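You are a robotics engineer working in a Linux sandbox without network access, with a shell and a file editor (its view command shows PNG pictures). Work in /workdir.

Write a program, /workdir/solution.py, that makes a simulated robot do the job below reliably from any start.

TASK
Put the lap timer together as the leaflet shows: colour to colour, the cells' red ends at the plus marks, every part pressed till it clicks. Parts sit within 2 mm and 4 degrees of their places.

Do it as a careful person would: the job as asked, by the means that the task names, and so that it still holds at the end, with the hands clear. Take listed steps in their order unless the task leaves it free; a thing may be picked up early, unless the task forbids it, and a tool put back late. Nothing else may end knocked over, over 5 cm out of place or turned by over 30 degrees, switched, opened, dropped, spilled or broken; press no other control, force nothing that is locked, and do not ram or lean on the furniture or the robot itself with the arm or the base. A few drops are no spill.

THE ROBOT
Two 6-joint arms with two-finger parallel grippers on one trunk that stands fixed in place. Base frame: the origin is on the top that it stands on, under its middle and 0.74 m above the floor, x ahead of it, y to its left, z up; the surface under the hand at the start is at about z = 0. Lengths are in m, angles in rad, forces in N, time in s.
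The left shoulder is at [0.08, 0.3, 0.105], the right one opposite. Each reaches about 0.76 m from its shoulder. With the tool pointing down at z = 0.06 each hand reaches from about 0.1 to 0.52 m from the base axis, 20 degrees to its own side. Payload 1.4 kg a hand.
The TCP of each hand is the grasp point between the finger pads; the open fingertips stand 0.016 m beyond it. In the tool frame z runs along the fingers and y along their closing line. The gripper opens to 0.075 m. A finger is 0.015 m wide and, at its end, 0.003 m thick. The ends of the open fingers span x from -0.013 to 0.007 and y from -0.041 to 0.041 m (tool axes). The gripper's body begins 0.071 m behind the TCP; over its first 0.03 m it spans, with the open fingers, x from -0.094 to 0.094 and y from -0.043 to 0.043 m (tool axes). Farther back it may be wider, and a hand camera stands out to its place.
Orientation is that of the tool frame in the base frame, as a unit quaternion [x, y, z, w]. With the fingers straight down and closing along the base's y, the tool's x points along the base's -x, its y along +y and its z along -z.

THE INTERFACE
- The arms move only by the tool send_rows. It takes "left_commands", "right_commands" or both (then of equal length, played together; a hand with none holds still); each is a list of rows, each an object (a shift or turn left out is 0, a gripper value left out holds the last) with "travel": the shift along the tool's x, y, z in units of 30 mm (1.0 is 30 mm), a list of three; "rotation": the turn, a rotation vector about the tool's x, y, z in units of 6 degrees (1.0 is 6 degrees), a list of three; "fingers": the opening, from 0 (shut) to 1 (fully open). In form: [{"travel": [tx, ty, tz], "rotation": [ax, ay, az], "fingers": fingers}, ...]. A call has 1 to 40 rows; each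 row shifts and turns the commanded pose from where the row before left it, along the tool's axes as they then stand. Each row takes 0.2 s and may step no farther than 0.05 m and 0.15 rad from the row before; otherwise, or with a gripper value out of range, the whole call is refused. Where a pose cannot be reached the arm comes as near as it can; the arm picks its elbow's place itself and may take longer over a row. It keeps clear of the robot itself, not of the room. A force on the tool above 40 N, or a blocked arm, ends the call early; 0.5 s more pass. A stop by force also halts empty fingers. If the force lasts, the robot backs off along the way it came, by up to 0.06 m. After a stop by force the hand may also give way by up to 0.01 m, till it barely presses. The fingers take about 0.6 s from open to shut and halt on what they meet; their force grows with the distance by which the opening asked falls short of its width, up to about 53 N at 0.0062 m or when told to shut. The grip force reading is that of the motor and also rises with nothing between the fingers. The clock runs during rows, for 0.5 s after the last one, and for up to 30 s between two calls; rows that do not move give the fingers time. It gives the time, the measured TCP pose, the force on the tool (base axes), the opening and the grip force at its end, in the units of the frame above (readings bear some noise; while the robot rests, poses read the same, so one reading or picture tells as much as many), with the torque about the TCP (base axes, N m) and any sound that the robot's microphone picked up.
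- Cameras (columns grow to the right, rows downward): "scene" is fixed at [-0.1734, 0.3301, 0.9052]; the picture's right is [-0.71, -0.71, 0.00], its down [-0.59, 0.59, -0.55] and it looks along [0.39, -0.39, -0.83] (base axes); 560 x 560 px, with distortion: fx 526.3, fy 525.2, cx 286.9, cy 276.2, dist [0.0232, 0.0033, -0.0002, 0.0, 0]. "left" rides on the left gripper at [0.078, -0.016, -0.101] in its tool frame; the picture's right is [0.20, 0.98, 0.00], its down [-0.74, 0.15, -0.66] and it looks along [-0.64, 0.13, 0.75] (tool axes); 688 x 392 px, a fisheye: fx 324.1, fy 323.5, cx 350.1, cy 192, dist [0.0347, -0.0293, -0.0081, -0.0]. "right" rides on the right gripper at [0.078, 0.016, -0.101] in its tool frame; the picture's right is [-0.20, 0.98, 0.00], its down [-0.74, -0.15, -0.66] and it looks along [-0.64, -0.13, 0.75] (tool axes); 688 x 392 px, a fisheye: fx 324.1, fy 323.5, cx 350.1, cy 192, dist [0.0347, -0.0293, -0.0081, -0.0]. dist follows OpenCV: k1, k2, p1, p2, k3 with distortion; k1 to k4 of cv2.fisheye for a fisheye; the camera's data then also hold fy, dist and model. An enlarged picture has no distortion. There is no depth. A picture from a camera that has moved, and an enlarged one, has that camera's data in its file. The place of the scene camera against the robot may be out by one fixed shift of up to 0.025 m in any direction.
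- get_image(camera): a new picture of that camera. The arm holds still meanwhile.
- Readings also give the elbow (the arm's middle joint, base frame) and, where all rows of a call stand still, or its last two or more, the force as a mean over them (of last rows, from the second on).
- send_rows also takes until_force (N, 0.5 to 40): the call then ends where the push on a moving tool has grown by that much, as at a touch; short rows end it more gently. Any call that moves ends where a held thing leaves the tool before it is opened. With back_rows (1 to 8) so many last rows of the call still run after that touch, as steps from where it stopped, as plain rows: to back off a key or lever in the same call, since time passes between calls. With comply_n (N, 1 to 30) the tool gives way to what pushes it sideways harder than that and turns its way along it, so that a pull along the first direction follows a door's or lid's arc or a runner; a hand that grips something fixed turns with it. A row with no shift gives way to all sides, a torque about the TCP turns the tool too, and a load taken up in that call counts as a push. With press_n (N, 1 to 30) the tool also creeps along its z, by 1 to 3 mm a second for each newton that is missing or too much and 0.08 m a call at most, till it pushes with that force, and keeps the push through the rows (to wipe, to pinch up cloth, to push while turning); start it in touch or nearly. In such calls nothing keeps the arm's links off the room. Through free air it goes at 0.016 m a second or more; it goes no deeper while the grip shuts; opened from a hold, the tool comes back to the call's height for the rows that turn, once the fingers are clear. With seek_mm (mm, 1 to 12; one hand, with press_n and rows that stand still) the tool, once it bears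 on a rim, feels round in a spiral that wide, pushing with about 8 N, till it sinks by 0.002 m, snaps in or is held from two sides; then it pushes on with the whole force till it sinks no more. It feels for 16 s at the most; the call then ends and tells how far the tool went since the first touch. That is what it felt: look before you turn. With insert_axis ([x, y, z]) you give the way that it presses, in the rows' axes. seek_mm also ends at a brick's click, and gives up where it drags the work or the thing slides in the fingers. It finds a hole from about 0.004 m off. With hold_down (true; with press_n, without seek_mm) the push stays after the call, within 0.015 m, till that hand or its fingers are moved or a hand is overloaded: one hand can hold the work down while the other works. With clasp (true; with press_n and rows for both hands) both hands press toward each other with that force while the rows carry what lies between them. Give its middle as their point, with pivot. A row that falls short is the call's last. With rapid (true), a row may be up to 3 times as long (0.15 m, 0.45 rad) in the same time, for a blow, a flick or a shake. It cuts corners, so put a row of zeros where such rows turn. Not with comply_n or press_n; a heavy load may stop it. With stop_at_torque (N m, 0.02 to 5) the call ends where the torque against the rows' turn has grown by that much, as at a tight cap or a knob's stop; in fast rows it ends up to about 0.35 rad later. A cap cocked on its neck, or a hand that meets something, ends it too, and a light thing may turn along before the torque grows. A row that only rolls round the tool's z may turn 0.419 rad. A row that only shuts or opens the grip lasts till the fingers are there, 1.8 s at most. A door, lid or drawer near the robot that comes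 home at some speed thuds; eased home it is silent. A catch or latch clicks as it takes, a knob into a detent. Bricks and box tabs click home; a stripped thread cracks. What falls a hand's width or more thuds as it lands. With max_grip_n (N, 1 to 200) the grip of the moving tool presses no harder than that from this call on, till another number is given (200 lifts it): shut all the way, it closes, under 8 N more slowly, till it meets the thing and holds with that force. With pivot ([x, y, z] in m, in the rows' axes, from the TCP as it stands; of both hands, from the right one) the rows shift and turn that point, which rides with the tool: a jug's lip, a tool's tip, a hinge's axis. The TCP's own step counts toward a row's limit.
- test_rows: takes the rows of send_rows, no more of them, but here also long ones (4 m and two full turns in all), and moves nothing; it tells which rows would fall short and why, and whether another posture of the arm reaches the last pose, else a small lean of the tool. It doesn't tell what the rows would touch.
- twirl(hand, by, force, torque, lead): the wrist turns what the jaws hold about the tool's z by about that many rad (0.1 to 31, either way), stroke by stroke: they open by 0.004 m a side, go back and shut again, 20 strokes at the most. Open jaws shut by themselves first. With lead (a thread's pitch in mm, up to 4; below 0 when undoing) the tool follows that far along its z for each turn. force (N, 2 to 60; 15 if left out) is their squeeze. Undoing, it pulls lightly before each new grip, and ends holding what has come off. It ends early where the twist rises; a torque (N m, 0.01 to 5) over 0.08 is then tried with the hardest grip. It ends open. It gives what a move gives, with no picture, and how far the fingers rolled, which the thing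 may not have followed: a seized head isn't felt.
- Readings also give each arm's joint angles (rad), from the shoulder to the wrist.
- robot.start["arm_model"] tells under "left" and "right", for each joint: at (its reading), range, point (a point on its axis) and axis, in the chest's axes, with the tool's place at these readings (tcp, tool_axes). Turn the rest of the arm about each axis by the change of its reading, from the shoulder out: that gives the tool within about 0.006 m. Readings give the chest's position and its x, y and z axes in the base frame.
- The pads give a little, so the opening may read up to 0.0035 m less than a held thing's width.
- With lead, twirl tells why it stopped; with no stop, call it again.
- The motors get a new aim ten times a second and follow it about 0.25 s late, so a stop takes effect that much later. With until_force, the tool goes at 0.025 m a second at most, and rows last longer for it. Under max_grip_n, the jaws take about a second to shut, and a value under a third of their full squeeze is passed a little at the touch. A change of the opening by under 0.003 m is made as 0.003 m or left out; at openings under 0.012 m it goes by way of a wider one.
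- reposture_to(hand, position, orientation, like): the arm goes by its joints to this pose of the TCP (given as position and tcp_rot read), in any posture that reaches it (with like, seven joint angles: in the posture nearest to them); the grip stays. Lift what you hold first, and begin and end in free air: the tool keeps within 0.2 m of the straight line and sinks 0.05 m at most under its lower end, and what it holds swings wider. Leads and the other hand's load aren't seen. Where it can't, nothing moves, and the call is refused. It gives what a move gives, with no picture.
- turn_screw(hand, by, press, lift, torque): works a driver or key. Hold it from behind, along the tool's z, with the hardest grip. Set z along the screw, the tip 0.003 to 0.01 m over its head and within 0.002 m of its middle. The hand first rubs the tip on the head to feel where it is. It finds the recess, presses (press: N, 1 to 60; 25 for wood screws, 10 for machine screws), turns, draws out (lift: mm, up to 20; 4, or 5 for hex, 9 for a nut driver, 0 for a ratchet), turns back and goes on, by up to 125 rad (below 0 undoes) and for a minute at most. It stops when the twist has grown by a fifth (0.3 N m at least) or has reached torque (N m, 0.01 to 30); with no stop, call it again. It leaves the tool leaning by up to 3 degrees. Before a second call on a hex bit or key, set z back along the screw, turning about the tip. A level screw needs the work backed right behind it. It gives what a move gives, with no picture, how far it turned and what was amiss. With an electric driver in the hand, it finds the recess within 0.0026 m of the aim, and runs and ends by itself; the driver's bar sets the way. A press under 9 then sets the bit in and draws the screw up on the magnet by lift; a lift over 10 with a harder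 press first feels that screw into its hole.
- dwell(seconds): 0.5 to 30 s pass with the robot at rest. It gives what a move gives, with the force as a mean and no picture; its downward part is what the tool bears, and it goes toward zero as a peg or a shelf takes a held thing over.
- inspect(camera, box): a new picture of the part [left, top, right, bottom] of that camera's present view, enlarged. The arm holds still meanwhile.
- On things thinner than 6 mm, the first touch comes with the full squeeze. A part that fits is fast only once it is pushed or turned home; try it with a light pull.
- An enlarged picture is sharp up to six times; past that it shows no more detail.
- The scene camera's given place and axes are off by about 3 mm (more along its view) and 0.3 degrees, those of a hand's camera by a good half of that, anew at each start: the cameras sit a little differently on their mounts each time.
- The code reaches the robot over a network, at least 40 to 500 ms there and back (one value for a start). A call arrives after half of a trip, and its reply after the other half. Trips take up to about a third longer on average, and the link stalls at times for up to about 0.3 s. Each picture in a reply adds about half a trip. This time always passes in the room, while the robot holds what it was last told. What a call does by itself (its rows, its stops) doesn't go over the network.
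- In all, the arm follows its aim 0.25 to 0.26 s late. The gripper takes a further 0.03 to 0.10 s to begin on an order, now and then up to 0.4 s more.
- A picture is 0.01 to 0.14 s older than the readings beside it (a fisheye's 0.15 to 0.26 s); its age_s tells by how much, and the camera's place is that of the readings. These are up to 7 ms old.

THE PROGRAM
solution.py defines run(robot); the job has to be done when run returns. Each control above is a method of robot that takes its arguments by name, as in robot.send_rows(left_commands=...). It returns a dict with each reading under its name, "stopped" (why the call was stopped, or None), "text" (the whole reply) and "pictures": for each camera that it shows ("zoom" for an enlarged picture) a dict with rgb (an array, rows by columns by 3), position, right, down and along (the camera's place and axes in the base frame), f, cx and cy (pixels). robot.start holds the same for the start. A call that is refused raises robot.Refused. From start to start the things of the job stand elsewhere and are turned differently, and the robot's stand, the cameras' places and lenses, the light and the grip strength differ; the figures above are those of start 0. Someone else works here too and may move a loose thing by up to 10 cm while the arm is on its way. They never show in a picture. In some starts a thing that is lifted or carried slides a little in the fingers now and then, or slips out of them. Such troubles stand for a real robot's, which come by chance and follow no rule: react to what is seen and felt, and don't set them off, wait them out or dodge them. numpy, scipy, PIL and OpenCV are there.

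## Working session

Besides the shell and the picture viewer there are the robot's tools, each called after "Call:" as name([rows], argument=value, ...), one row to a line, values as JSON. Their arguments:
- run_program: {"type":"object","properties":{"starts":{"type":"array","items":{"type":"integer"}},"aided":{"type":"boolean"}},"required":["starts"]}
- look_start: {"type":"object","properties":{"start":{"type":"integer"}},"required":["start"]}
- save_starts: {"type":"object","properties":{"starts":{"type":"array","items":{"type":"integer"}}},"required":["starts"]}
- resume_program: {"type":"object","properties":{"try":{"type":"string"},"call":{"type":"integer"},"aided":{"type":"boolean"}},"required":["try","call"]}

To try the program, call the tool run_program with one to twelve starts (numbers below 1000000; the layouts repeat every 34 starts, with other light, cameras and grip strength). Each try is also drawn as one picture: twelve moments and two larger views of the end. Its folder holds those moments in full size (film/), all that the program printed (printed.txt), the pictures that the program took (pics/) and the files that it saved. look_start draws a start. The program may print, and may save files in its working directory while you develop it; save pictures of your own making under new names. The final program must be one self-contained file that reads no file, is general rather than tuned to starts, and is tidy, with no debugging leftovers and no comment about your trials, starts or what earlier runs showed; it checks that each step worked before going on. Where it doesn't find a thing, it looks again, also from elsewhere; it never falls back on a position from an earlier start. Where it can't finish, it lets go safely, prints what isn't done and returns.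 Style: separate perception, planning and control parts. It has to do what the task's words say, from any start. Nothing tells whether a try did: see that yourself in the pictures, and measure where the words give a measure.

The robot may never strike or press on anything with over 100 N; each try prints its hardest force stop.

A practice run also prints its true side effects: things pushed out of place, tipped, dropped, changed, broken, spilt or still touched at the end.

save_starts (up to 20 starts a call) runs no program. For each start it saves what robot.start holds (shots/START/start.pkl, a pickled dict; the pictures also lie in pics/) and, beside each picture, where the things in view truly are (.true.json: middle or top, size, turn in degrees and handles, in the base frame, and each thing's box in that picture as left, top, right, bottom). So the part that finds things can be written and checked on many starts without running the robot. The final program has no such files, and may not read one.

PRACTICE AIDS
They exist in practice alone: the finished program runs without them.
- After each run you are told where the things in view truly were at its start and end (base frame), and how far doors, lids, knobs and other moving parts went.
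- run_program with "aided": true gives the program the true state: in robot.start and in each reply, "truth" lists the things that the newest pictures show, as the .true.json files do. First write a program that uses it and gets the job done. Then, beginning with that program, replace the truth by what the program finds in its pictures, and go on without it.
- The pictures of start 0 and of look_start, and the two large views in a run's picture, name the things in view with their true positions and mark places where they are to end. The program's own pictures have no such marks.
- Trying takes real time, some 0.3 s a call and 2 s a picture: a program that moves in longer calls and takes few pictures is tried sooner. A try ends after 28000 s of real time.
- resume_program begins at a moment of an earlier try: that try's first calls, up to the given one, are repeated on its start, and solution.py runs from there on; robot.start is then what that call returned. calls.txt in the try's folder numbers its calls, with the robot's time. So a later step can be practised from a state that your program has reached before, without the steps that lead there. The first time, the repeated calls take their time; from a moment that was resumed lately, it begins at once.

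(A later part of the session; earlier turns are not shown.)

```bash
cd /workdir && cat src/h_space.py src/i_routes.py
```

```text
# ======================================================================================
# Planning: free space, paths through it, and places to look from
# ======================================================================================

def spaced(low, high, step):
    return np.linspace(low, high, int(np.ceil((high - low) / step)) + 1)


@functools.cache
def finger_probes(width, opening):
    """Points of the tool on the fingers' ends, and in the room that they sweep in shutting to a width."""
    sections = (16, -3, 3), (9, -9, 4.6), (2, -16, 6.2), (-8, -25, 8.5), (-20, -35, 13)
    return np.array([(x * MM, side * y, z * MM) for z, back, thick in sections for x in spaced(back, 7.5, 7)
                     for y in (width / 2, opening / 2 + thick * MM) for side in (-1, 1)])


@functools.cache
def body_probes(side, opening):
    """Points of the tool on the fingers' roots, the gripper's body and its camera."""
    half = opening / MM / 2
    reach = max(43, half + 26)
    points = [(x, k * y, -37) for x in spaced(-50, 9, 15) for y in (half, half + 18) for k in (-1, 1)]
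    points += itertools.product(spaced(-96, 10, 16), spaced(-reach, reach, 16), [-55])
    points += itertools.product((-96, 10), spaced(-reach, reach, 30), (-72, -90))
    points += itertools.product((-95, -70), (-20, 0, 20), [-110])
    points += [(-44 + 30 * np.cos(a), 30 * np.sin(a), z) for a in evenly(8) for z in (-110, -140, -170, -200)]
    points += itertools.product(spaced(10, 70, 15), (-12, 12), [-107])
    points += itertools.product((73, 89, 105), 16 * MIRROR[side] + np.array([-16, 0, 16]), (-96, -128))
    return np.array(points) * MM


def hand_probes(side, opening, load=None):
    return np.vstack([body_probes(side, opening), finger_probes(opening, opening)] + ([] if load is None else [load]))


@functools.cache
def hand_balls(side, opening):
    """Balls (middle and radius) that fill the hand."""
    half = opening / MM / 2
    pairs = (0, half - 5, 5, 10), (-15, half - 2, -25, 29), (-78, max(half, 20) + 2, -72, 26), (-5, half + 2, -72, 25)
    return MM * np.array([(x, k * y, z, radius) for x, y, z, radius in pairs for k in (-1, 1)]
                         + [(89, 16 * MIRROR[side], -112, 20), (45, 0, -112, 20), (-44, 0, -110, 42)])


@functools.cache
def shape_probes(shape):
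    """Points all over the box that holds a shape."""
    low, high = shape.points.min(0), shape.points.max(0)
    return np.array(list(itertools.product(*(spaced(a, b, 0.02) for a, b in zip(low, high)))))


class Terrain:
    """The height of all that stands on the table, as maps in which it is widened by several margins (mm)."""

    CELL, CORNER, CELLS, MARGINS = 2 * MM, np.array([-0.5, -1.1]), np.array([750, 1100]), (0, 4, 8, 20, 50)

    def __init__(self, things, table):
        heights = np.full(self.CELLS, 2, np.float32)
        (_, right), (far, left) = self.cells(table)
        heights[:far, right:left] = 0
        for shape, pose in things:
            for solid in shape.solids:
                self.stamp(heights, solid, pose)
        self.maps = {0: heights}
        for step in range(1, self.MARGINS[-1] // 2 + 1):
            heights = cv2.dilate(heights, cv2.getStructuringElement(step % 2, (3, 3)))
            if 2 * step in self.MARGINS:
                self.maps[2 * step] = heights

    def cells(self, points):
        return np.clip(((points[..., :2] - self.CORNER) / self.CELL + 0.5).astype(np.int32), 0, self.CELLS - 1)

    def stamp(self, heights, solid, pose):
        points = carry(pose, solid.points)
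        (i0, j0), (i1, j1) = self.cells(points.min(0) - self.CELL), self.cells(points.max(0) + self.CELL)
        spots = np.stack(np.mgrid[i0:i1 + 1, j0:j1 + 1], -1) * self.CELL + self.CORNER - pose[:2, 3]
        normals = solid.planes[:, :3] @ pose[:3, :3].T
        rise = np.where(np.abs(normals[:, 2]) < 1e-4, 1e-4, normals[:, 2])
        levels = (MM * np.hypot(*normals[:, :2].T) - solid.planes[:, 3] - spots @ normals[:, :2].T) / rise + pose[2, 3]
        top, bottom = levels[..., rise > 0].min(-1), levels[..., rise < 0].max(-1)
        window = heights[i0:i1 + 1, j0:j1 + 1]
        np.maximum(window, np.where(top > bottom, np.minimum(top, points[:, 2].max()), 0), out=window)

    def height(self, points, margin):
        cells = self.cells(points)
        return self.maps[margin][cells[..., 0], cells[..., 1]]

    def gap(self, points, margin):
        """For each set of points, the least height of one of them over what lies within the margin of it."""
        return (points[..., 2] - self.height(points, margin)).min(-1)


class Space:
    """The room that one arm has, among the things on the table and the robot's other parts."""

    def __init__(self, build, terrain, bars):
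        self.build, self.terrain, self.side = build, terrain, build.side
        self.bars = [np.array(column) for column in zip(*bars)]

    def arm_gap(self, joints, tools, opening, load=None):
        """How far the links are from the things, and the links, the hand and its load from the robot itself."""
        shoulder, elbow, forearm_end, wrist = np.moveaxis(self.build.knuckles(joints), -2, 0)
        links = np.stack([elbow, (2 * elbow + forearm_end) / 3, (elbow + 2 * forearm_end) / 3, forearm_end, wrist], 1)
        balls = hand_balls(self.side, opening)
        if load is not None:
            balls = np.vstack([balls, [(*point, 0.012) for point in load[::1 + len(load) // 50]]])
        hand, radii = carry(tools, balls[:, :3]), balls[:, 3]
        starts, ends, thickness = self.bars
        others = gaps_to_segment(np.hstack([links, hand])[:, :, None], starts, ends) - thickness
        column = gaps_to_segment(hand, foot_of(self.side), shoulder[:, None]) - 0.046
        upper_arm = gaps_to_segment(hand, shoulder[:, None], elbow[:, None]) - 0.034
        forearm = gaps_to_segment(hand, elbow[:, None], forearm_end[:, None]) - 0.035
        return np.minimum.reduce([self.terrain.gap(links, 50) - 0.05,
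                                  (others.min(2) - np.r_[np.full(5, 0.045), radii]).min(1),
                                  (np.minimum.reduce([column, upper_arm, forearm]) - radii).min(1)])

    def stance_costs(self, tools, opening):
        """What it costs to hold each of these tool poses, the fingers' ends aside; infinite where it can't be."""
        joints = self.build.joints(tools)
        slack, costs = self.build.slack(joints), np.full(len(tools), np.inf)
        chosen = np.flatnonzero(slack > 0.04)
        body = carry(tools[chosen], body_probes(self.side, opening))
        fits = self.terrain.gap(body, 8) > 4 * MM
        chosen, body = chosen[fits], body[fits]
        gap = self.arm_gap(joints[chosen], tools[chosen], opening)
        cramped = (np.clip(1 - self.terrain.gap(body, 20) / 0.015, 0, 1) + np.clip(1 - gap / 0.02, 0, 1)
                   + np.clip(1 - slack[chosen] / 0.2, 0, 1))
        costs[chosen] = np.where(gap > 0, 0.4 * cramped, np.inf)
        return costs

    def clear_above(self, tool, height, opening, load=None):
        """The lowest pose, at least this high over a tool pose, in which the hand and its load are well clear."""
        tools = np.array([raised(tool, height + extra) for extra in np.arange(0, 0.09, 0.01)])
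        points = carry(tools, hand_probes(self.side, opening, load))
        clear = (self.terrain.gap(points, 8) > 8 * MM) & np.isfinite(self.stance_costs(tools, opening))
        return tools[clear.argmax()] if clear.any() else None

    def paths(self, start, goal, opening, load=None):
        """Free ways between two postures as lists of postures, the best first. The load is a set of tool points."""
        lift, probes = np.eye(6)[1], hand_probes(self.side, opening, load)
        simple = [(start - a * lift, goal - b * lift) for a, b in itertools.product((0, 0.12, 0.3, 0.6), repeat=2)]
        random = np.random.default_rng(0).normal(size=(120, 2, 6)) * 0.3 + [0, -0.4, 0, 0, 0, 0]
        for detours in (simple, [start, goal] + random, (start + goal) / 2 + 1.5 * random):
            corners = np.array([[start, *detour, goal] for detour in detours])
            lengths = np.abs(np.diff(corners, axis=1) * [2, 2, 1.5, 1, 1, 0.7]).max(2)
            found = []
            for way, legs in zip(corners, lengths):
                joints = np.vstack([np.linspace(a, b, int(leg / 0.05) + 2) for a, b, leg in zip(way, way[1:], legs)])
                cost = legs.sum() + self.passage_cost(joints, probes, opening, load)
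                if np.isfinite(cost):
                    found.append((cost, joints))
            yield from (joints for _, joints in sorted(found, key=lambda entry: entry[0])[:3])

    def passage_cost(self, joints, probes, opening, load):
        """A price on passing near things; no posture may be worse off than the ends are, nor touch anything."""
        if self.build.slack(joints).min() < min(self.build.slack(joints[[0, -1]]).min(), 0.02):
            return np.inf
        tools = self.build.tool(joints)
        points = carry(tools, probes)
        for gap, least in ((self.terrain.gap(points, 8), 5 * MM), (self.arm_gap(joints, tools, opening, load), 0)):
            if gap.min() < min(gap[0] - MM, gap[-1] - MM, least):
                return np.inf
        wide = np.minimum(self.terrain.gap(points, 20), points[..., 2].min(1) - 0.04)
        return 0.4 * np.sum(np.clip(1 - wide / 0.025, 0, 1) ** 2 + np.clip(1 - gap / 0.015, 0, 1) ** 2)

    def viewpoints(self, mount, target, distance, screens):
        """Postures that show a point from about this distance, with the lines of sight and the costs."""
        tilts = [0 * X] + [tilt * DEG * turn(a * Z) @ X for tilt in (14, 28, 42, 56) for a in evenly(12)]
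        rolls = spin(np.pi * X) @ spins(2, evenly(18))
        frames = np.concatenate([spin(tilt) @ rolls for tilt in tilts])
        stretches = np.repeat((0.8, 1, 1.3, 1.8), len(frames))
        frames = np.tile(frames, (4, 1, 1))
        sights = frames[:, :3, 2].copy()
        frames[:, :3, 3] = target - sights * (distance * stretches)[:, None]
        tools = frames @ spins(0, -18 * DEG) @ inverse(mount)
        costs = self.stance_costs(tools, FULL_OPENING) + 3 * np.abs(np.log(stretches)) + 5 * (1 + sights[:, 2])
        chosen = np.flatnonzero(np.isfinite(costs))
        hand = carry(tools[chosen], hand_probes(self.side, FULL_OPENING))
        chosen = chosen[(self.terrain.gap(hand, 20) > 0.01) & (hand[..., 2].min(1) > 0.06)]
        for shape, pose in screens:
            depth, _ = shape.cast(carry(inverse(pose), target + 0.01 * Z), -sights[chosen] @ pose[:3, :3])
            chosen = chosen[depth > distance * stretches[chosen]]
        return self.build.joints(tools[chosen]), sights[chosen], costs[chosen]


# ======================================================================================
# Planning: which arm and grip take a part to its seat, and where it is set down on the way
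# ======================================================================================

HOVER = 0.05


def turnings(kind, pose):
    """The poses, all alike to look at, in which a part's grips are worth trying."""
    if not kind.round:
        return pose[None]
    return pose @ spins(2, evenly(24) if abs(pose[2, 2]) > 0.9 else [heading(pose[2, :2])])


def hold_costs(space, tools, widths):
    """What it costs to take or leave a thing with these tool poses, and how wide the fingers may open there."""
    costs, openings = np.full(len(tools), np.inf), widths + 0.005
    chosen = np.flatnonzero((tools[:, 2, 2] < -0.3) & (np.abs(tools[:, 2, 1]) < 0.35))
    chosen = chosen[space.build.slack(space.build.joints(raised(tools[chosen], HOVER))) > 0.04]
    for width in np.unique(widths[chosen]):
        for batch in np.array_split(chosen[widths[chosen] == width], 1 + len(chosen) // 3000):
            price = np.full(len(batch), np.inf)
            for play, margin, toll in ((0.005, 0, 2.0), (0.008, 0, 1.4), (0.005, 4, 0.7), (0.014, 4, 0)):
                clear = space.terrain.gap(carry(tools[batch], finger_probes(width, width + play)), margin) > -0.5 * MM
                price[clear], openings[batch[clear]] = toll, width + play
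            batch, price = batch[np.isfinite(price)], price[np.isfinite(price)]
            costs[batch] = price + space.stance_costs(tools[batch], width + 0.014) + 2 * (1 + tools[batch, 2, 2])
    return costs, openings


def free_spots(terrain, bench, radius, near, count=14):
    """Open places of the table, spread over the room that the arms reach."""
    spots = Bench.SPOTS
    free = bench.on_table(spots, 0.06) & (terrain.height(spots, 8) < MM)
    room = np.minimum(0.01 * cv2.distanceTransform(free.astype(np.uint8), cv2.DIST_L2, 5), radius + 0.06)
    reach = np.array([np.linalg.norm(spots - foot_of(side), axis=-1) for side in MIRROR])
    merit = np.where((room > min(radius, 0.06) + 0.015) & ((reach > 0.15) & (reach < 0.55)).any(0),
                     room + 0.02 * (reach < 0.48).all(0) - 0.05 * np.linalg.norm(spots - near, axis=-1), -np.inf)
    chosen = []
    while len(chosen) < count and np.isfinite(merit.max()):
        chosen.append(spots.reshape(-1, 3)[merit.argmax()])
        merit[np.linalg.norm(spots - chosen[-1], axis=-1) < 0.07] = -np.inf
    return np.reshape(chosen, (-1, 3))


class Move:
    """An arm, the pose of its tool, the pose of the part there, and the fingers' width and opening."""

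    def __init__(self, side, tool, pose, width, opening, cost):
        self.side, self.tool, self.pose, self.width, self.opening, self.cost = side, tool, pose, width, opening, cost


class Route:
    """The costs of all ways to bring one part to its seat, for each arm and grip that may hold it.

    Without a seat, the goal is just to put the part out of the way."""

    REGRIP = 2.5

    def __init__(self, spaces, bench, part, seat):
        self.spaces, self.bench, self.kind, self.seat = spaces, bench, part.kind, seat
        self.poses = np.array([grip.pose for grip in self.kind.grips])
        self.widths = np.array([grip.width for grip in self.kind.grips])
        self.to_go = np.full((len(spaces), len(self.poses)), np.inf)
        if seat is not None:
            seating = np.array([grip.seats for grip in self.kind.grips])
            self.to_go[:, seating] = self.seat_costs(self.poses[seating], self.widths[seating])[0].min(1)
        self.places = self.stop_costs = self.worth = None
        self.depth = 0

    def costs(self, poses, grips, widths):
        """Costs and openings for each arm, pose of the part and grip, and the tool's poses."""
        tools = poses[:, None] @ grips
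        found = [hold_costs(space, tools.reshape(-1, 4, 4), np.tile(widths, len(poses))) for space in self.spaces]
        return (*np.reshape(np.swapaxes(found, 0, 1), (2, len(found), len(poses), len(grips))), tools)

    def seat_costs(self, grips, widths):
        """As costs, at the seat; there the camera should look down on the work."""
        costs, openings, tools = self.costs(turnings(self.kind, self.seat), grips, widths)
        return costs + 6 * np.clip(-tools[..., 2, 0] - 0.2, 0, 1), openings, tools

    def survey_places(self):
        kind, terrain = self.kind, self.spaces[0].terrain
        spots = free_spots(terrain, self.bench, kind.shape.radius, self.bench.base[:3, 3])
        places = np.reshape([flat_pose(x, y, angle) @ rest for x, y, _ in spots for angle in evenly(12)
                             for rest in kind.rests[:kind.placings]], (-1, 4, 4))
        self.places = places[terrain.height(carry(places, shape_probes(kind.shape)), 20).max(1, initial=0) < MM]
        self.stop_costs, self.stop_openings, _ = self.costs(self.places, self.poses, self.widths)

    def tipping(self, grip):
        """The toll for letting a part go that is held with this grip, with the tool posed as for each known grip."""
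        change = inverse(self.poses) @ grip
        angles = Rotation.from_matrix(change[:, :3, :3]).magnitude() / DEG
        alike = np.linalg.norm(carry(change, PINCH) - PINCH, axis=1) < 0.009
        return np.where(alike & (angles < max(self.kind.topple, 8) + 4), (angles / 22) ** 2, np.inf)

    def leave_costs(self, arm, grip):
        """For each place and each way to pose the tool there: the cost of leaving the part, and of all after."""
        return self.stop_costs[arm] + self.tipping(grip) + self.worth[:, None]

    def deepen(self):
        """Allow for setting the part down once more."""
        if self.places is None:
            self.survey_places()
        self.worth = self.REGRIP + (np.zeros(len(self.places)) if self.seat is None
                                    else (self.stop_costs + self.to_go[:, None]).min((0, 2)))
        leaving = (self.stop_costs + self.worth[:, None]).min(1, initial=np.inf)
        tolls = np.array([self.tipping(grip) for grip in self.poses])
        self.to_go = np.minimum(self.to_go, (leaving[:, None] + tolls).min(2))
        self.depth += 1

    def takings(self, pose, begun=None):
        """Ways to take the part from a pose, the best first; those like a move already begun are preferred."""
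        poses = turnings(self.kind, pose)
        costs, openings, tools = self.costs(poses, self.poses, self.widths)
        while np.isfinite(costs).any() and self.depth < 3 and (
                (costs + self.to_go[:, None]).min() > self.REGRIP * (self.depth + 1) + 1):
            self.deepen()
        costs += self.to_go[:, None]
        if begun:
            changes = np.linalg.norm(tools - begun.tool, axis=(2, 3))
            costs += [1.5 * (np.minimum(changes, 1) if space.side == begun.side else 1 + 0 * changes)
                      for space in self.spaces]
        return [Move(self.spaces[a].side, tools[p, g], poses[p], self.widths[g], openings[a, p, g], costs[a, p, g])
                for a, p, g in cheapest(costs)]

    def seatings(self, side, grip, width):
        """Ways to seat the part while it is held like this, the best first."""
        known = [g.pose for g in self.kind.grips if g.seats and g.width == width]
        if self.seat is None or not any(np.isfinite(self.tipping(grip)[(self.poses == g).all((1, 2))]).any()
                                        for g in known):
            return []
        costs, openings, tools = self.seat_costs(grip[None], np.array([width]))
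        arm = list(MIRROR).index(side)
        return [Move(side, tools[p, 0], tools[p, 0] @ inverse(grip), width, openings[arm, p, 0], costs[arm, p, 0])
                for p, _ in cheapest(costs[arm])]

    def leavings(self, side, grip, width):
        """Ways to set the part down on the table while it is held like this, the best first."""
        arm = list(MIRROR).index(side)
        while self.depth == 0 or (self.depth < 3 and not np.isfinite(self.leave_costs(arm, grip)).any()):
            self.deepen()
        costs, moves = self.leave_costs(arm, grip), []
        for p, g in cheapest(costs):
            tool = self.places[p] @ self.poses[g]
            tool = raised(tool, -carry(tool @ inverse(grip), self.kind.shape.points)[:, 2].min())
            moves.append(Move(side, tool, self.places[p], width, self.stop_openings[arm, p, g], costs[p, g]))
        return moves


def cheapest(costs, count=12):
    """The indices of the least finite costs."""
    order = np.argsort(costs, axis=None)[:count]
    return [np.unravel_index(i, costs.shape) for i in order if np.isfinite(costs.flat[i])]
```

```bash
cd /workdir && cat src/k_control.py src/m_worker.py src/n_survey.py
```

```text
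# ======================================================================================
# Control
# ======================================================================================

class Trouble(Exception):
    """A step did not go as planned."""


class NoWay(Trouble):
    """No way was found for a move, so it was not begun."""


class Link:
    """The robot's controls, with its latest readings and the number of clicks heard so far."""

    def __init__(self, robot):
        self.robot, self.readings, self.clicks = robot, robot.start, 0

    def call(self, control, **arguments):
        try:
            reply = getattr(self.robot, control)(**arguments)
        except self.robot.Refused as refusal:
            raise Trouble(f"{control} was refused: {refusal}") from refusal
        if "left_position" in reply:
            self.readings = reply
        self.clicks += sum(line.startswith("heard") and ("snap" in line or "click" in line) for line in reply["text"].splitlines())
        return reply


class Arm:
    """One arm. Tool poses and joint angles are the true ones; `aim` is the commanded pose, as it would read."""

    ROW_SHIFT, ROW_TURN = 0.04, 0.125

    def __init__(self, link, rig, side):
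        self.link, self.rig, self.side = link, rig, side
        self.aim, self.opening = self.reading(), FULL_OPENING

    @property
    def build(self):
        return self.rig.builds[self.side]

    def reading(self):
        return tool_reading(self.link.readings, self.side)

    def tool(self):
        return self.build.true_pose(self.reading())

    def joints(self):
        return self.build.joints(self.tool())

    def width(self):
        return self.link.readings[f"{self.side}_gripper_width"]

    def force(self):
        readings = self.link.readings
        return np.array(readings.get(f"{self.side}_mean force", readings[f"{self.side}_ft_force"]))

    def commands(self, aims, opening=None):
        poses = np.concatenate([[self.aim], aims])
        fingers = {} if opening is None else {"fingers": float(np.clip(opening / FULL_OPENING, 0, 1))}
        return {f"{self.side}_commands": [{"travel": (step[:3, 3] / 0.03).tolist(),
                                           "rotation": (turn_vector(step) / (6 * DEG)).tolist(), **fingers}
                                          for step in inverse(poses[:-1]) @ poses[1:]]}

    def play(self, aims, opening=None, **options):
        """Command these poses, one a row. Tells why the arm stopped short of the last, or None."""
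        if not np.isfinite(aims).all():
            raise Trouble("a pose is out of reach")
        for batch in np.array_split(aims, 1 + (len(aims) - 1) // 40):
            reply = self.link.call("send_rows", **self.commands(batch, opening), **options)
            self.opening = self.opening if opening is None else opening
            self.aim = self.reading() if reply["stopped"] else batch[-1]
            if reply["stopped"]:
                return reply["stopped"]
        return None

    def paced(self, joints, speed):
        """Row by row poses along a list of postures, starting and ending gently."""
        poses = self.build.tool(joints)
        shifts = np.linalg.norm(np.diff(poses[:, :3, 3], axis=0), axis=1)
        turns = Rotation.from_matrix((inverse(poses[:-1]) @ poses[1:])[:, :3, :3]).magnitude()
        effort = np.r_[0, np.cumsum(np.maximum(shifts / self.ROW_SHIFT, turns / self.ROW_TURN) + 1e-9)] / speed
        rows = np.arange(int(effort[-1]) + 4)
        steps = np.minimum(1, np.minimum(rows + 1, rows[::-1] + 0.6) / 3)
        marks = np.r_[np.cumsum(steps) / steps.sum(), 1] * effort[-1]
        return self.build.reading(self.build.tool(np.column_stack([np.interp(marks, effort, q) for q in joints.T])))

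    def relax(self):
        """Take the present pose as the commanded one, unless the two are far apart."""
        if length(difference(self.aim, self.reading())[:3]) < 4 * MM:
            self.aim = self.reading()

    def can_follow(self, joints):
        self.relax()
        sample = joints[np.unique(np.linspace(0, len(joints) - 1, 40).round().astype(int))]
        reply = self.link.call("test_rows", **self.commands(self.build.reading(self.build.tool(sample))))
        return "fall short" not in reply["text"]

    def follow(self, joints, opening=None, speed=1.0):
        self.relax()
        stopped = self.play(self.paced(joints, speed), opening)
        if stopped:
            raise Trouble(f"the {self.side} arm was stopped: {stopped}")

    def line_to(self, goal):
        start = self.build.true_pose(self.aim)
        return self.build.joints(np.array([between(start, goal, share) for share in np.linspace(0, 1, 12)]))

    def slide(self, goal, opening=None, speed=0.5):
        """Go straight to a pose."""
        stopped = self.play(self.paced(self.line_to(goal), speed), opening)
        if stopped:
            raise Trouble(f"the {self.side} arm was stopped: {stopped}")

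    def close_in(self, goal, heights):
        """Come down in free air to these heights over a pose, one by one, each time allowing for how the arm trails."""
        for height in heights:
            trail = difference(self.aim, self.reading())
            if length(trail[:3]) > 0.015 or length(trail[3:]) > 0.1:
                raise Trouble(f"the {self.side} arm does not follow")
            aim = nudged(self.build.reading(raised(goal, height)), trail)
            step = difference(aim, self.aim)
            rows = 2 + int(max(length(step[:3]) / 0.008, length(step[3:]) / 0.04))
            if self.play(np.array([between(self.aim, aim, share) for share in np.linspace(0, 1, rows + 1)[1:]])):
                raise Trouble(f"the {self.side} arm met something on its way down")

    def sink(self, depth, force):
        """Go straight down by this much, or until the push has grown by the force; True if it has."""
        tool = self.build.true_pose(self.aim)
        aims = self.build.reading(np.array([raised(tool, -step) for step in spaced(0, depth, 4 * MM)[1:]]))
        return self.play(aims, until_force=force) is not None

    def fingers(self, opening, **options):
        self.play([self.aim], opening, **options)


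# ======================================================================================
# Moving about and looking
# ======================================================================================

def lens_box(picture, local):
    """The box in a camera's own picture that holds points given in the camera's axes."""
    radius = np.maximum(np.hypot(local[:, 0], local[:, 1]), 1e-9)
    angle = np.minimum(np.arctan2(radius, local[:, 2]), 1.2)
    reach = picture["f"] * (angle if picture["model"] == "fisheye" else np.tan(angle))
    pixels = local[:, :2] * (reach / radius)[:, None] + (picture["cx"], picture["cy"])
    size = np.array(picture["rgb"].shape[1::-1])
    middle = np.clip((pixels.min(0) + pixels.max(0)) / 2, 20, size - 20)
    half = np.maximum(np.ptp(pixels, axis=0) / 2, size[0] / 12)
    return np.r_[np.maximum(middle - half, 0), np.minimum(middle + half, size)].astype(int).tolist()


class Load:
    """A part in a hand: its pose in the tool's axes, and the width by which it is held."""

    def __init__(self, part, in_hand, width):
        self.part, self.in_hand, self.width = part, in_hand, width


class Worker:
    """Both arms and all cameras. One arm works at a time, while the other rests."""

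    def __init__(self, robot, bench):
        self.link, self.rig, self.bench = Link(robot), Rig(robot.start), bench
        self.arms = {side: Arm(self.link, self.rig, side) for side in MIRROR}
        self.lenses = robot.start["pictures"]
        self.tints = {name: [] for name in self.lenses}
        self.loads = dict.fromkeys(MIRROR)

    def space(self, side, terrain=None):
        """The room that an arm has while the other one rests."""
        other = self.arms["left" if side == "right" else "right"]
        terrain = terrain or Terrain(self.bench.things() + STANDS, self.bench.table)
        bars = [(start, end, radius + 0.015) for start, end, radius in arm_bars(other.build, RESTING)]
        return Space(self.arms[side].build, terrain, POST + bars)

    def load_probes(self, side):
        load = self.loads[side]
        return load and carry(load.in_hand, shape_probes(load.part.kind.shape))

    def rest(self, sides=MIRROR):
        for side in sides:
            if np.abs(self.arms[side].joints() - RESTING).max() > 0.15:
                self.travel(side, RESTING)

    def go(self, side, joints, opening=None):
        """Bring an arm to a posture by a free way."""
        self.rest(set(MIRROR) - {side})
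        self.travel(side, joints, opening)

    def travel(self, side, joints, opening=None):
        arm, load = self.arms[side], self.loads[side]
        width = load.width if load else round(max(arm.opening, opening or 0), 3)
        for path in itertools.islice(self.space(side).paths(arm.joints(), joints, width, self.load_probes(side)), 6):
            if arm.can_follow(path):
                return arm.follow(path, opening, 0.7 if load else 1.0)
        raise NoWay(f"no free way for the {side} arm")

    def view(self, name, middle, radius):
        """An enlarged picture of a ball of this radius."""
        lens = self.lenses[name]
        camera = (self.rig.camera(name, camera_pose(lens)) if name == "scene"
                  else self.arms[name].tool() @ self.rig.mounts[name])
        centre = carry(inverse(camera), middle)
        ring = spins(2, evenly(8))[:, :3, 0] @ frame_from(centre, X + 0.1 * Y).T
        picture = self.link.call("inspect", camera=name, box=lens_box(lens, centre + radius * ring))["pictures"]["zoom"]
        return View(picture, self.rig.camera(name, camera_pose(picture)), self.tints[name], self.own_parts(name))

    def own_parts(self, name):
        """The robot's parts, as they stand in a camera's way."""
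        bars, things = list(POST), list(STANDS)
        for side, arm in self.arms.items():
            bars += arm_bars(arm.build, arm.joints())[:2 if side == name else None]
            if side == name:
                load = self.loads[side]
                things.append((gripper_shape(load.width if load else round(arm.width(), 3)), arm.tool()))
        return things + [bar(*entry) for entry in bars]

    def vantages(self, side, target, distance):
        space = self.space(side)
        screens = [bar(*entry) for entry in zip(*space.bars)] + list(self.bench.fixtures.items())
        return space.viewpoints(self.rig.mounts[side], target, distance, screens)

    def face(self, target, distance, sides=MIRROR, shun=()):
        """Bring a hand's camera over a point, if may be along another line of sight than those to shun."""
        options = []
        for side in sides:
            joints, sights, costs = self.vantages(side, target, distance)
            costs = costs + 0.15 * np.abs(joints - self.arms[side].joints()).sum(1)
            for sight in shun:
                costs += 3 * np.exp((sights @ sight - 1) / 0.1)
            options += [(costs[i], side, joints[i]) for i in np.argsort(costs)[:40:8]]
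        for _, side, joints in sorted(options, key=lambda option: option[0]):
            try:
                self.go(side, joints, FULL_OPENING)
                return side
            except NoWay:
                continue
        raise NoWay("no camera can be brought there")

    def sight_base(self, name):
        """Look at the base and learn from it where the camera truly is; False if it isn't made out."""
        base, fresh = self.bench.base, self.rig.sighted(name) < 2
        view = self.view(name, base[:3, 3], 0.17 if fresh else 0.14)
        guesses = slide_onto(view, BASE, base, (0.15 if fresh else 0.05) * view.f)
        fit = max((Fit([view], BASE, guess, stiffness(30, 8), reach=24, count=700) for guess in guesses),
                  key=lambda fit: fit.quality)
        if fit.quality < 0.55 or fit.count < 150:
            return False
        self.rig.learn(name, view, fit)
        self.bench.base = self.rig.base
        return True

    def calibrate(self, side):
        """Look at the base from postures that differ as much as may be."""
        taken = []
        while self.rig.sighted(side) < 6:
            joints, _, costs = self.vantages(side, self.bench.base[:3, 3], 0.27 if len(taken) < 2 else 0.2)
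            if len(taken) > 14 or not len(joints):
                raise Trouble(f"the {side} camera can't make out the base")
            if taken:
                distances = np.linalg.norm((joints[:, None] - taken) * [2, 1.5, 1.5, 1, 1, 0.7], axis=2)
                costs = costs - 1.5 * np.minimum(distances.min(1), 1.6)
            taken.append(joints[np.argmin(costs)])
            try:
                self.go(side, taken[-1], FULL_OPENING)
            except NoWay:
                continue
            self.sight_base(side)


class Survey:
    """Finds the things on the table, and keeps the bench's record of them up to date."""

    MIDDLE = np.array([0.3, 0, 0])

    def __init__(self, worker):
        self.worker, self.bench = worker, worker.bench

    def begin(self):
        worker, bench, ridges = self.worker, self.bench, RidgeMap()
        worker.rest()
        name = self.find_base()
        for side in sorted(MIRROR, key=lambda side: side != name):
            worker.calibrate(side)
        self.find_leaflet()
        for count, view in enumerate(self.sweep(), 1):
            bench.measure_table(view)
            ridges.add(view, bench.things(PEG_BLOCK, CELL_REST))
            if not bench.missing() and count >= 6 or count >= 24:
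                poses = {shape: ridges.find(shape) for shape in (PEG_BLOCK, CELL_REST)}
                bench.fixtures.update({shape: pose for shape, pose in poses.items() if pose is not None})
                if count >= 16 or all(pose is not None for pose in poses.values()):
                    break

    def overviews(self, point, radius):
        """Wide pictures of the surroundings of a point, by the hands' cameras from several sides."""
        sights = []
        for side in [*MIRROR] * 3:
            try:
                self.worker.face(point, 0.38, [side], sights)
            except NoWay:
                continue
            view = self.worker.view(side, point, radius)
            sights.append(unit(point - view.eye))
            yield side, view

    def find_base(self):
        first = [("scene", self.worker.view("scene", self.MIDDLE, 0.36))]
        for name, view in itertools.chain(first, self.overviews(self.MIDDLE, 0.36)):
            fit = find_marked(view, BASE, [])
            if fit:
                self.bench.base = flat_pose(*fit.pose[:2, 3], heading(fit.pose[:3, 0]))
                return name
        raise Trouble("the timer's base is nowhere to be seen")

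    def find_leaflet(self):
        views = []
        for _, view in self.overviews(self.MIDDLE + 0.12 * X, 0.75):
            views.append(view)
            pose = find_leaflet(views, self.bench.things()) if len(views) > 1 else None
            if pose is not None:
                self.bench.fixtures[LEAFLET] = pose
                break
        for view in views:
            self.bench.measure_table(view)

    def sweep(self):
        """Look the table over with the hands' cameras, the most doubtful places first; yields each view."""
        tried, sights = [], []
        while len(tried) < 40:
            point = self.bench.most_doubtful(tried)
            shun = [sight for sight, other in zip(sights, tried) if length(other - point) < 0.1]
            tried.append(point)
            sights.append(0 * Z)
            try:
                view = self.worker.view(self.worker.face(point, 0.3, shun=shun), point, 0.18)
            except NoWay:
                continue
            sights[-1] = unit(point - view.eye)
            self.take_in(view)
            yield view

    def search(self, part):
        if not any(part.pose is not None for _ in self.sweep()):
            raise Trouble(f"the {part.kind.name} is nowhere to be seen")

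    def take_in(self, view, *known):
        """Bring the record of the loose parts, but for those named, up to date with a view."""
        bench = self.bench
        bench.note_seen(view)
        for part in bench.parts:
            if part.state == "loose" and part.pose is not None and part not in known:
                self.check(view, part)
        for part in bench.missing():
            fit = part.kind is LID and find_marked(view, LID.shape, bench.things())
            if fit:
                part.pose = fit.pose
        sightings, riddles = find_parts(view, [part.kind for part in bench.missing()], bench.things(), bench.on_table)
        for sighting in sightings:
            part = next((part for part in bench.missing() if part.kind is sighting.kind), None)
            if part:
                part.pose = sighting.pose
        for point in riddles:
            bench.suspect(point, 0.03, 5)

    def check(self, view, part):
        """Fit a part anew if the view shows its place, and give it up as missing if it is plainly not there."""
        others = self.bench.things(part)
        if agreement(view, part.kind.shape, part.pose, others)[2] > 0.6:
            sighting = Sighting(view, part.kind, part.pose, others)
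            if sighting.good:
                part.pose = sighting.pose
            elif sighting.share > 0.85 and sighting.fill < 0.45:
                self.lose(part)

    def lose(self, part):
        self.bench.suspect(part.pose[:3, 3], 0.1, 5)
        part.pose, part.state = None, "loose"

    def examine(self, side, part):
        """A close look at a loose part and its surroundings; False if it isn't there."""
        shape, others = part.kind.shape, self.bench.things(part)
        middle = carry(part.pose, shape.middle)
        view = self.worker.view(side, middle, shape.radius + 0.04)
        sightings = [Sighting(view, part.kind, guess, others)
                     for guess in slide_onto(view, shape, part.pose, 0.012 * view.scale(middle), others, 1)]
        if part.kind is not LID:
            sightings += recognise(view, [part.kind], view.project(middle), others)
        best = best_of(sightings)
        print("   examine", part.kind.name, [round(s.merit) for s in sightings], "q%.2f f%.2f" % (max(s.fit.quality for s in sightings), max(s.fill for s in sightings)), best and (difference(best.pose, part.pose) / np.repeat([MM, DEG], 3)).round(1))
        if best:
            part.pose = best.pose
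            self.take_in(view, part)
        else:
            self.lose(part)
            self.take_in(self.worker.view(side, middle, 0.17))
        return best is not None
```

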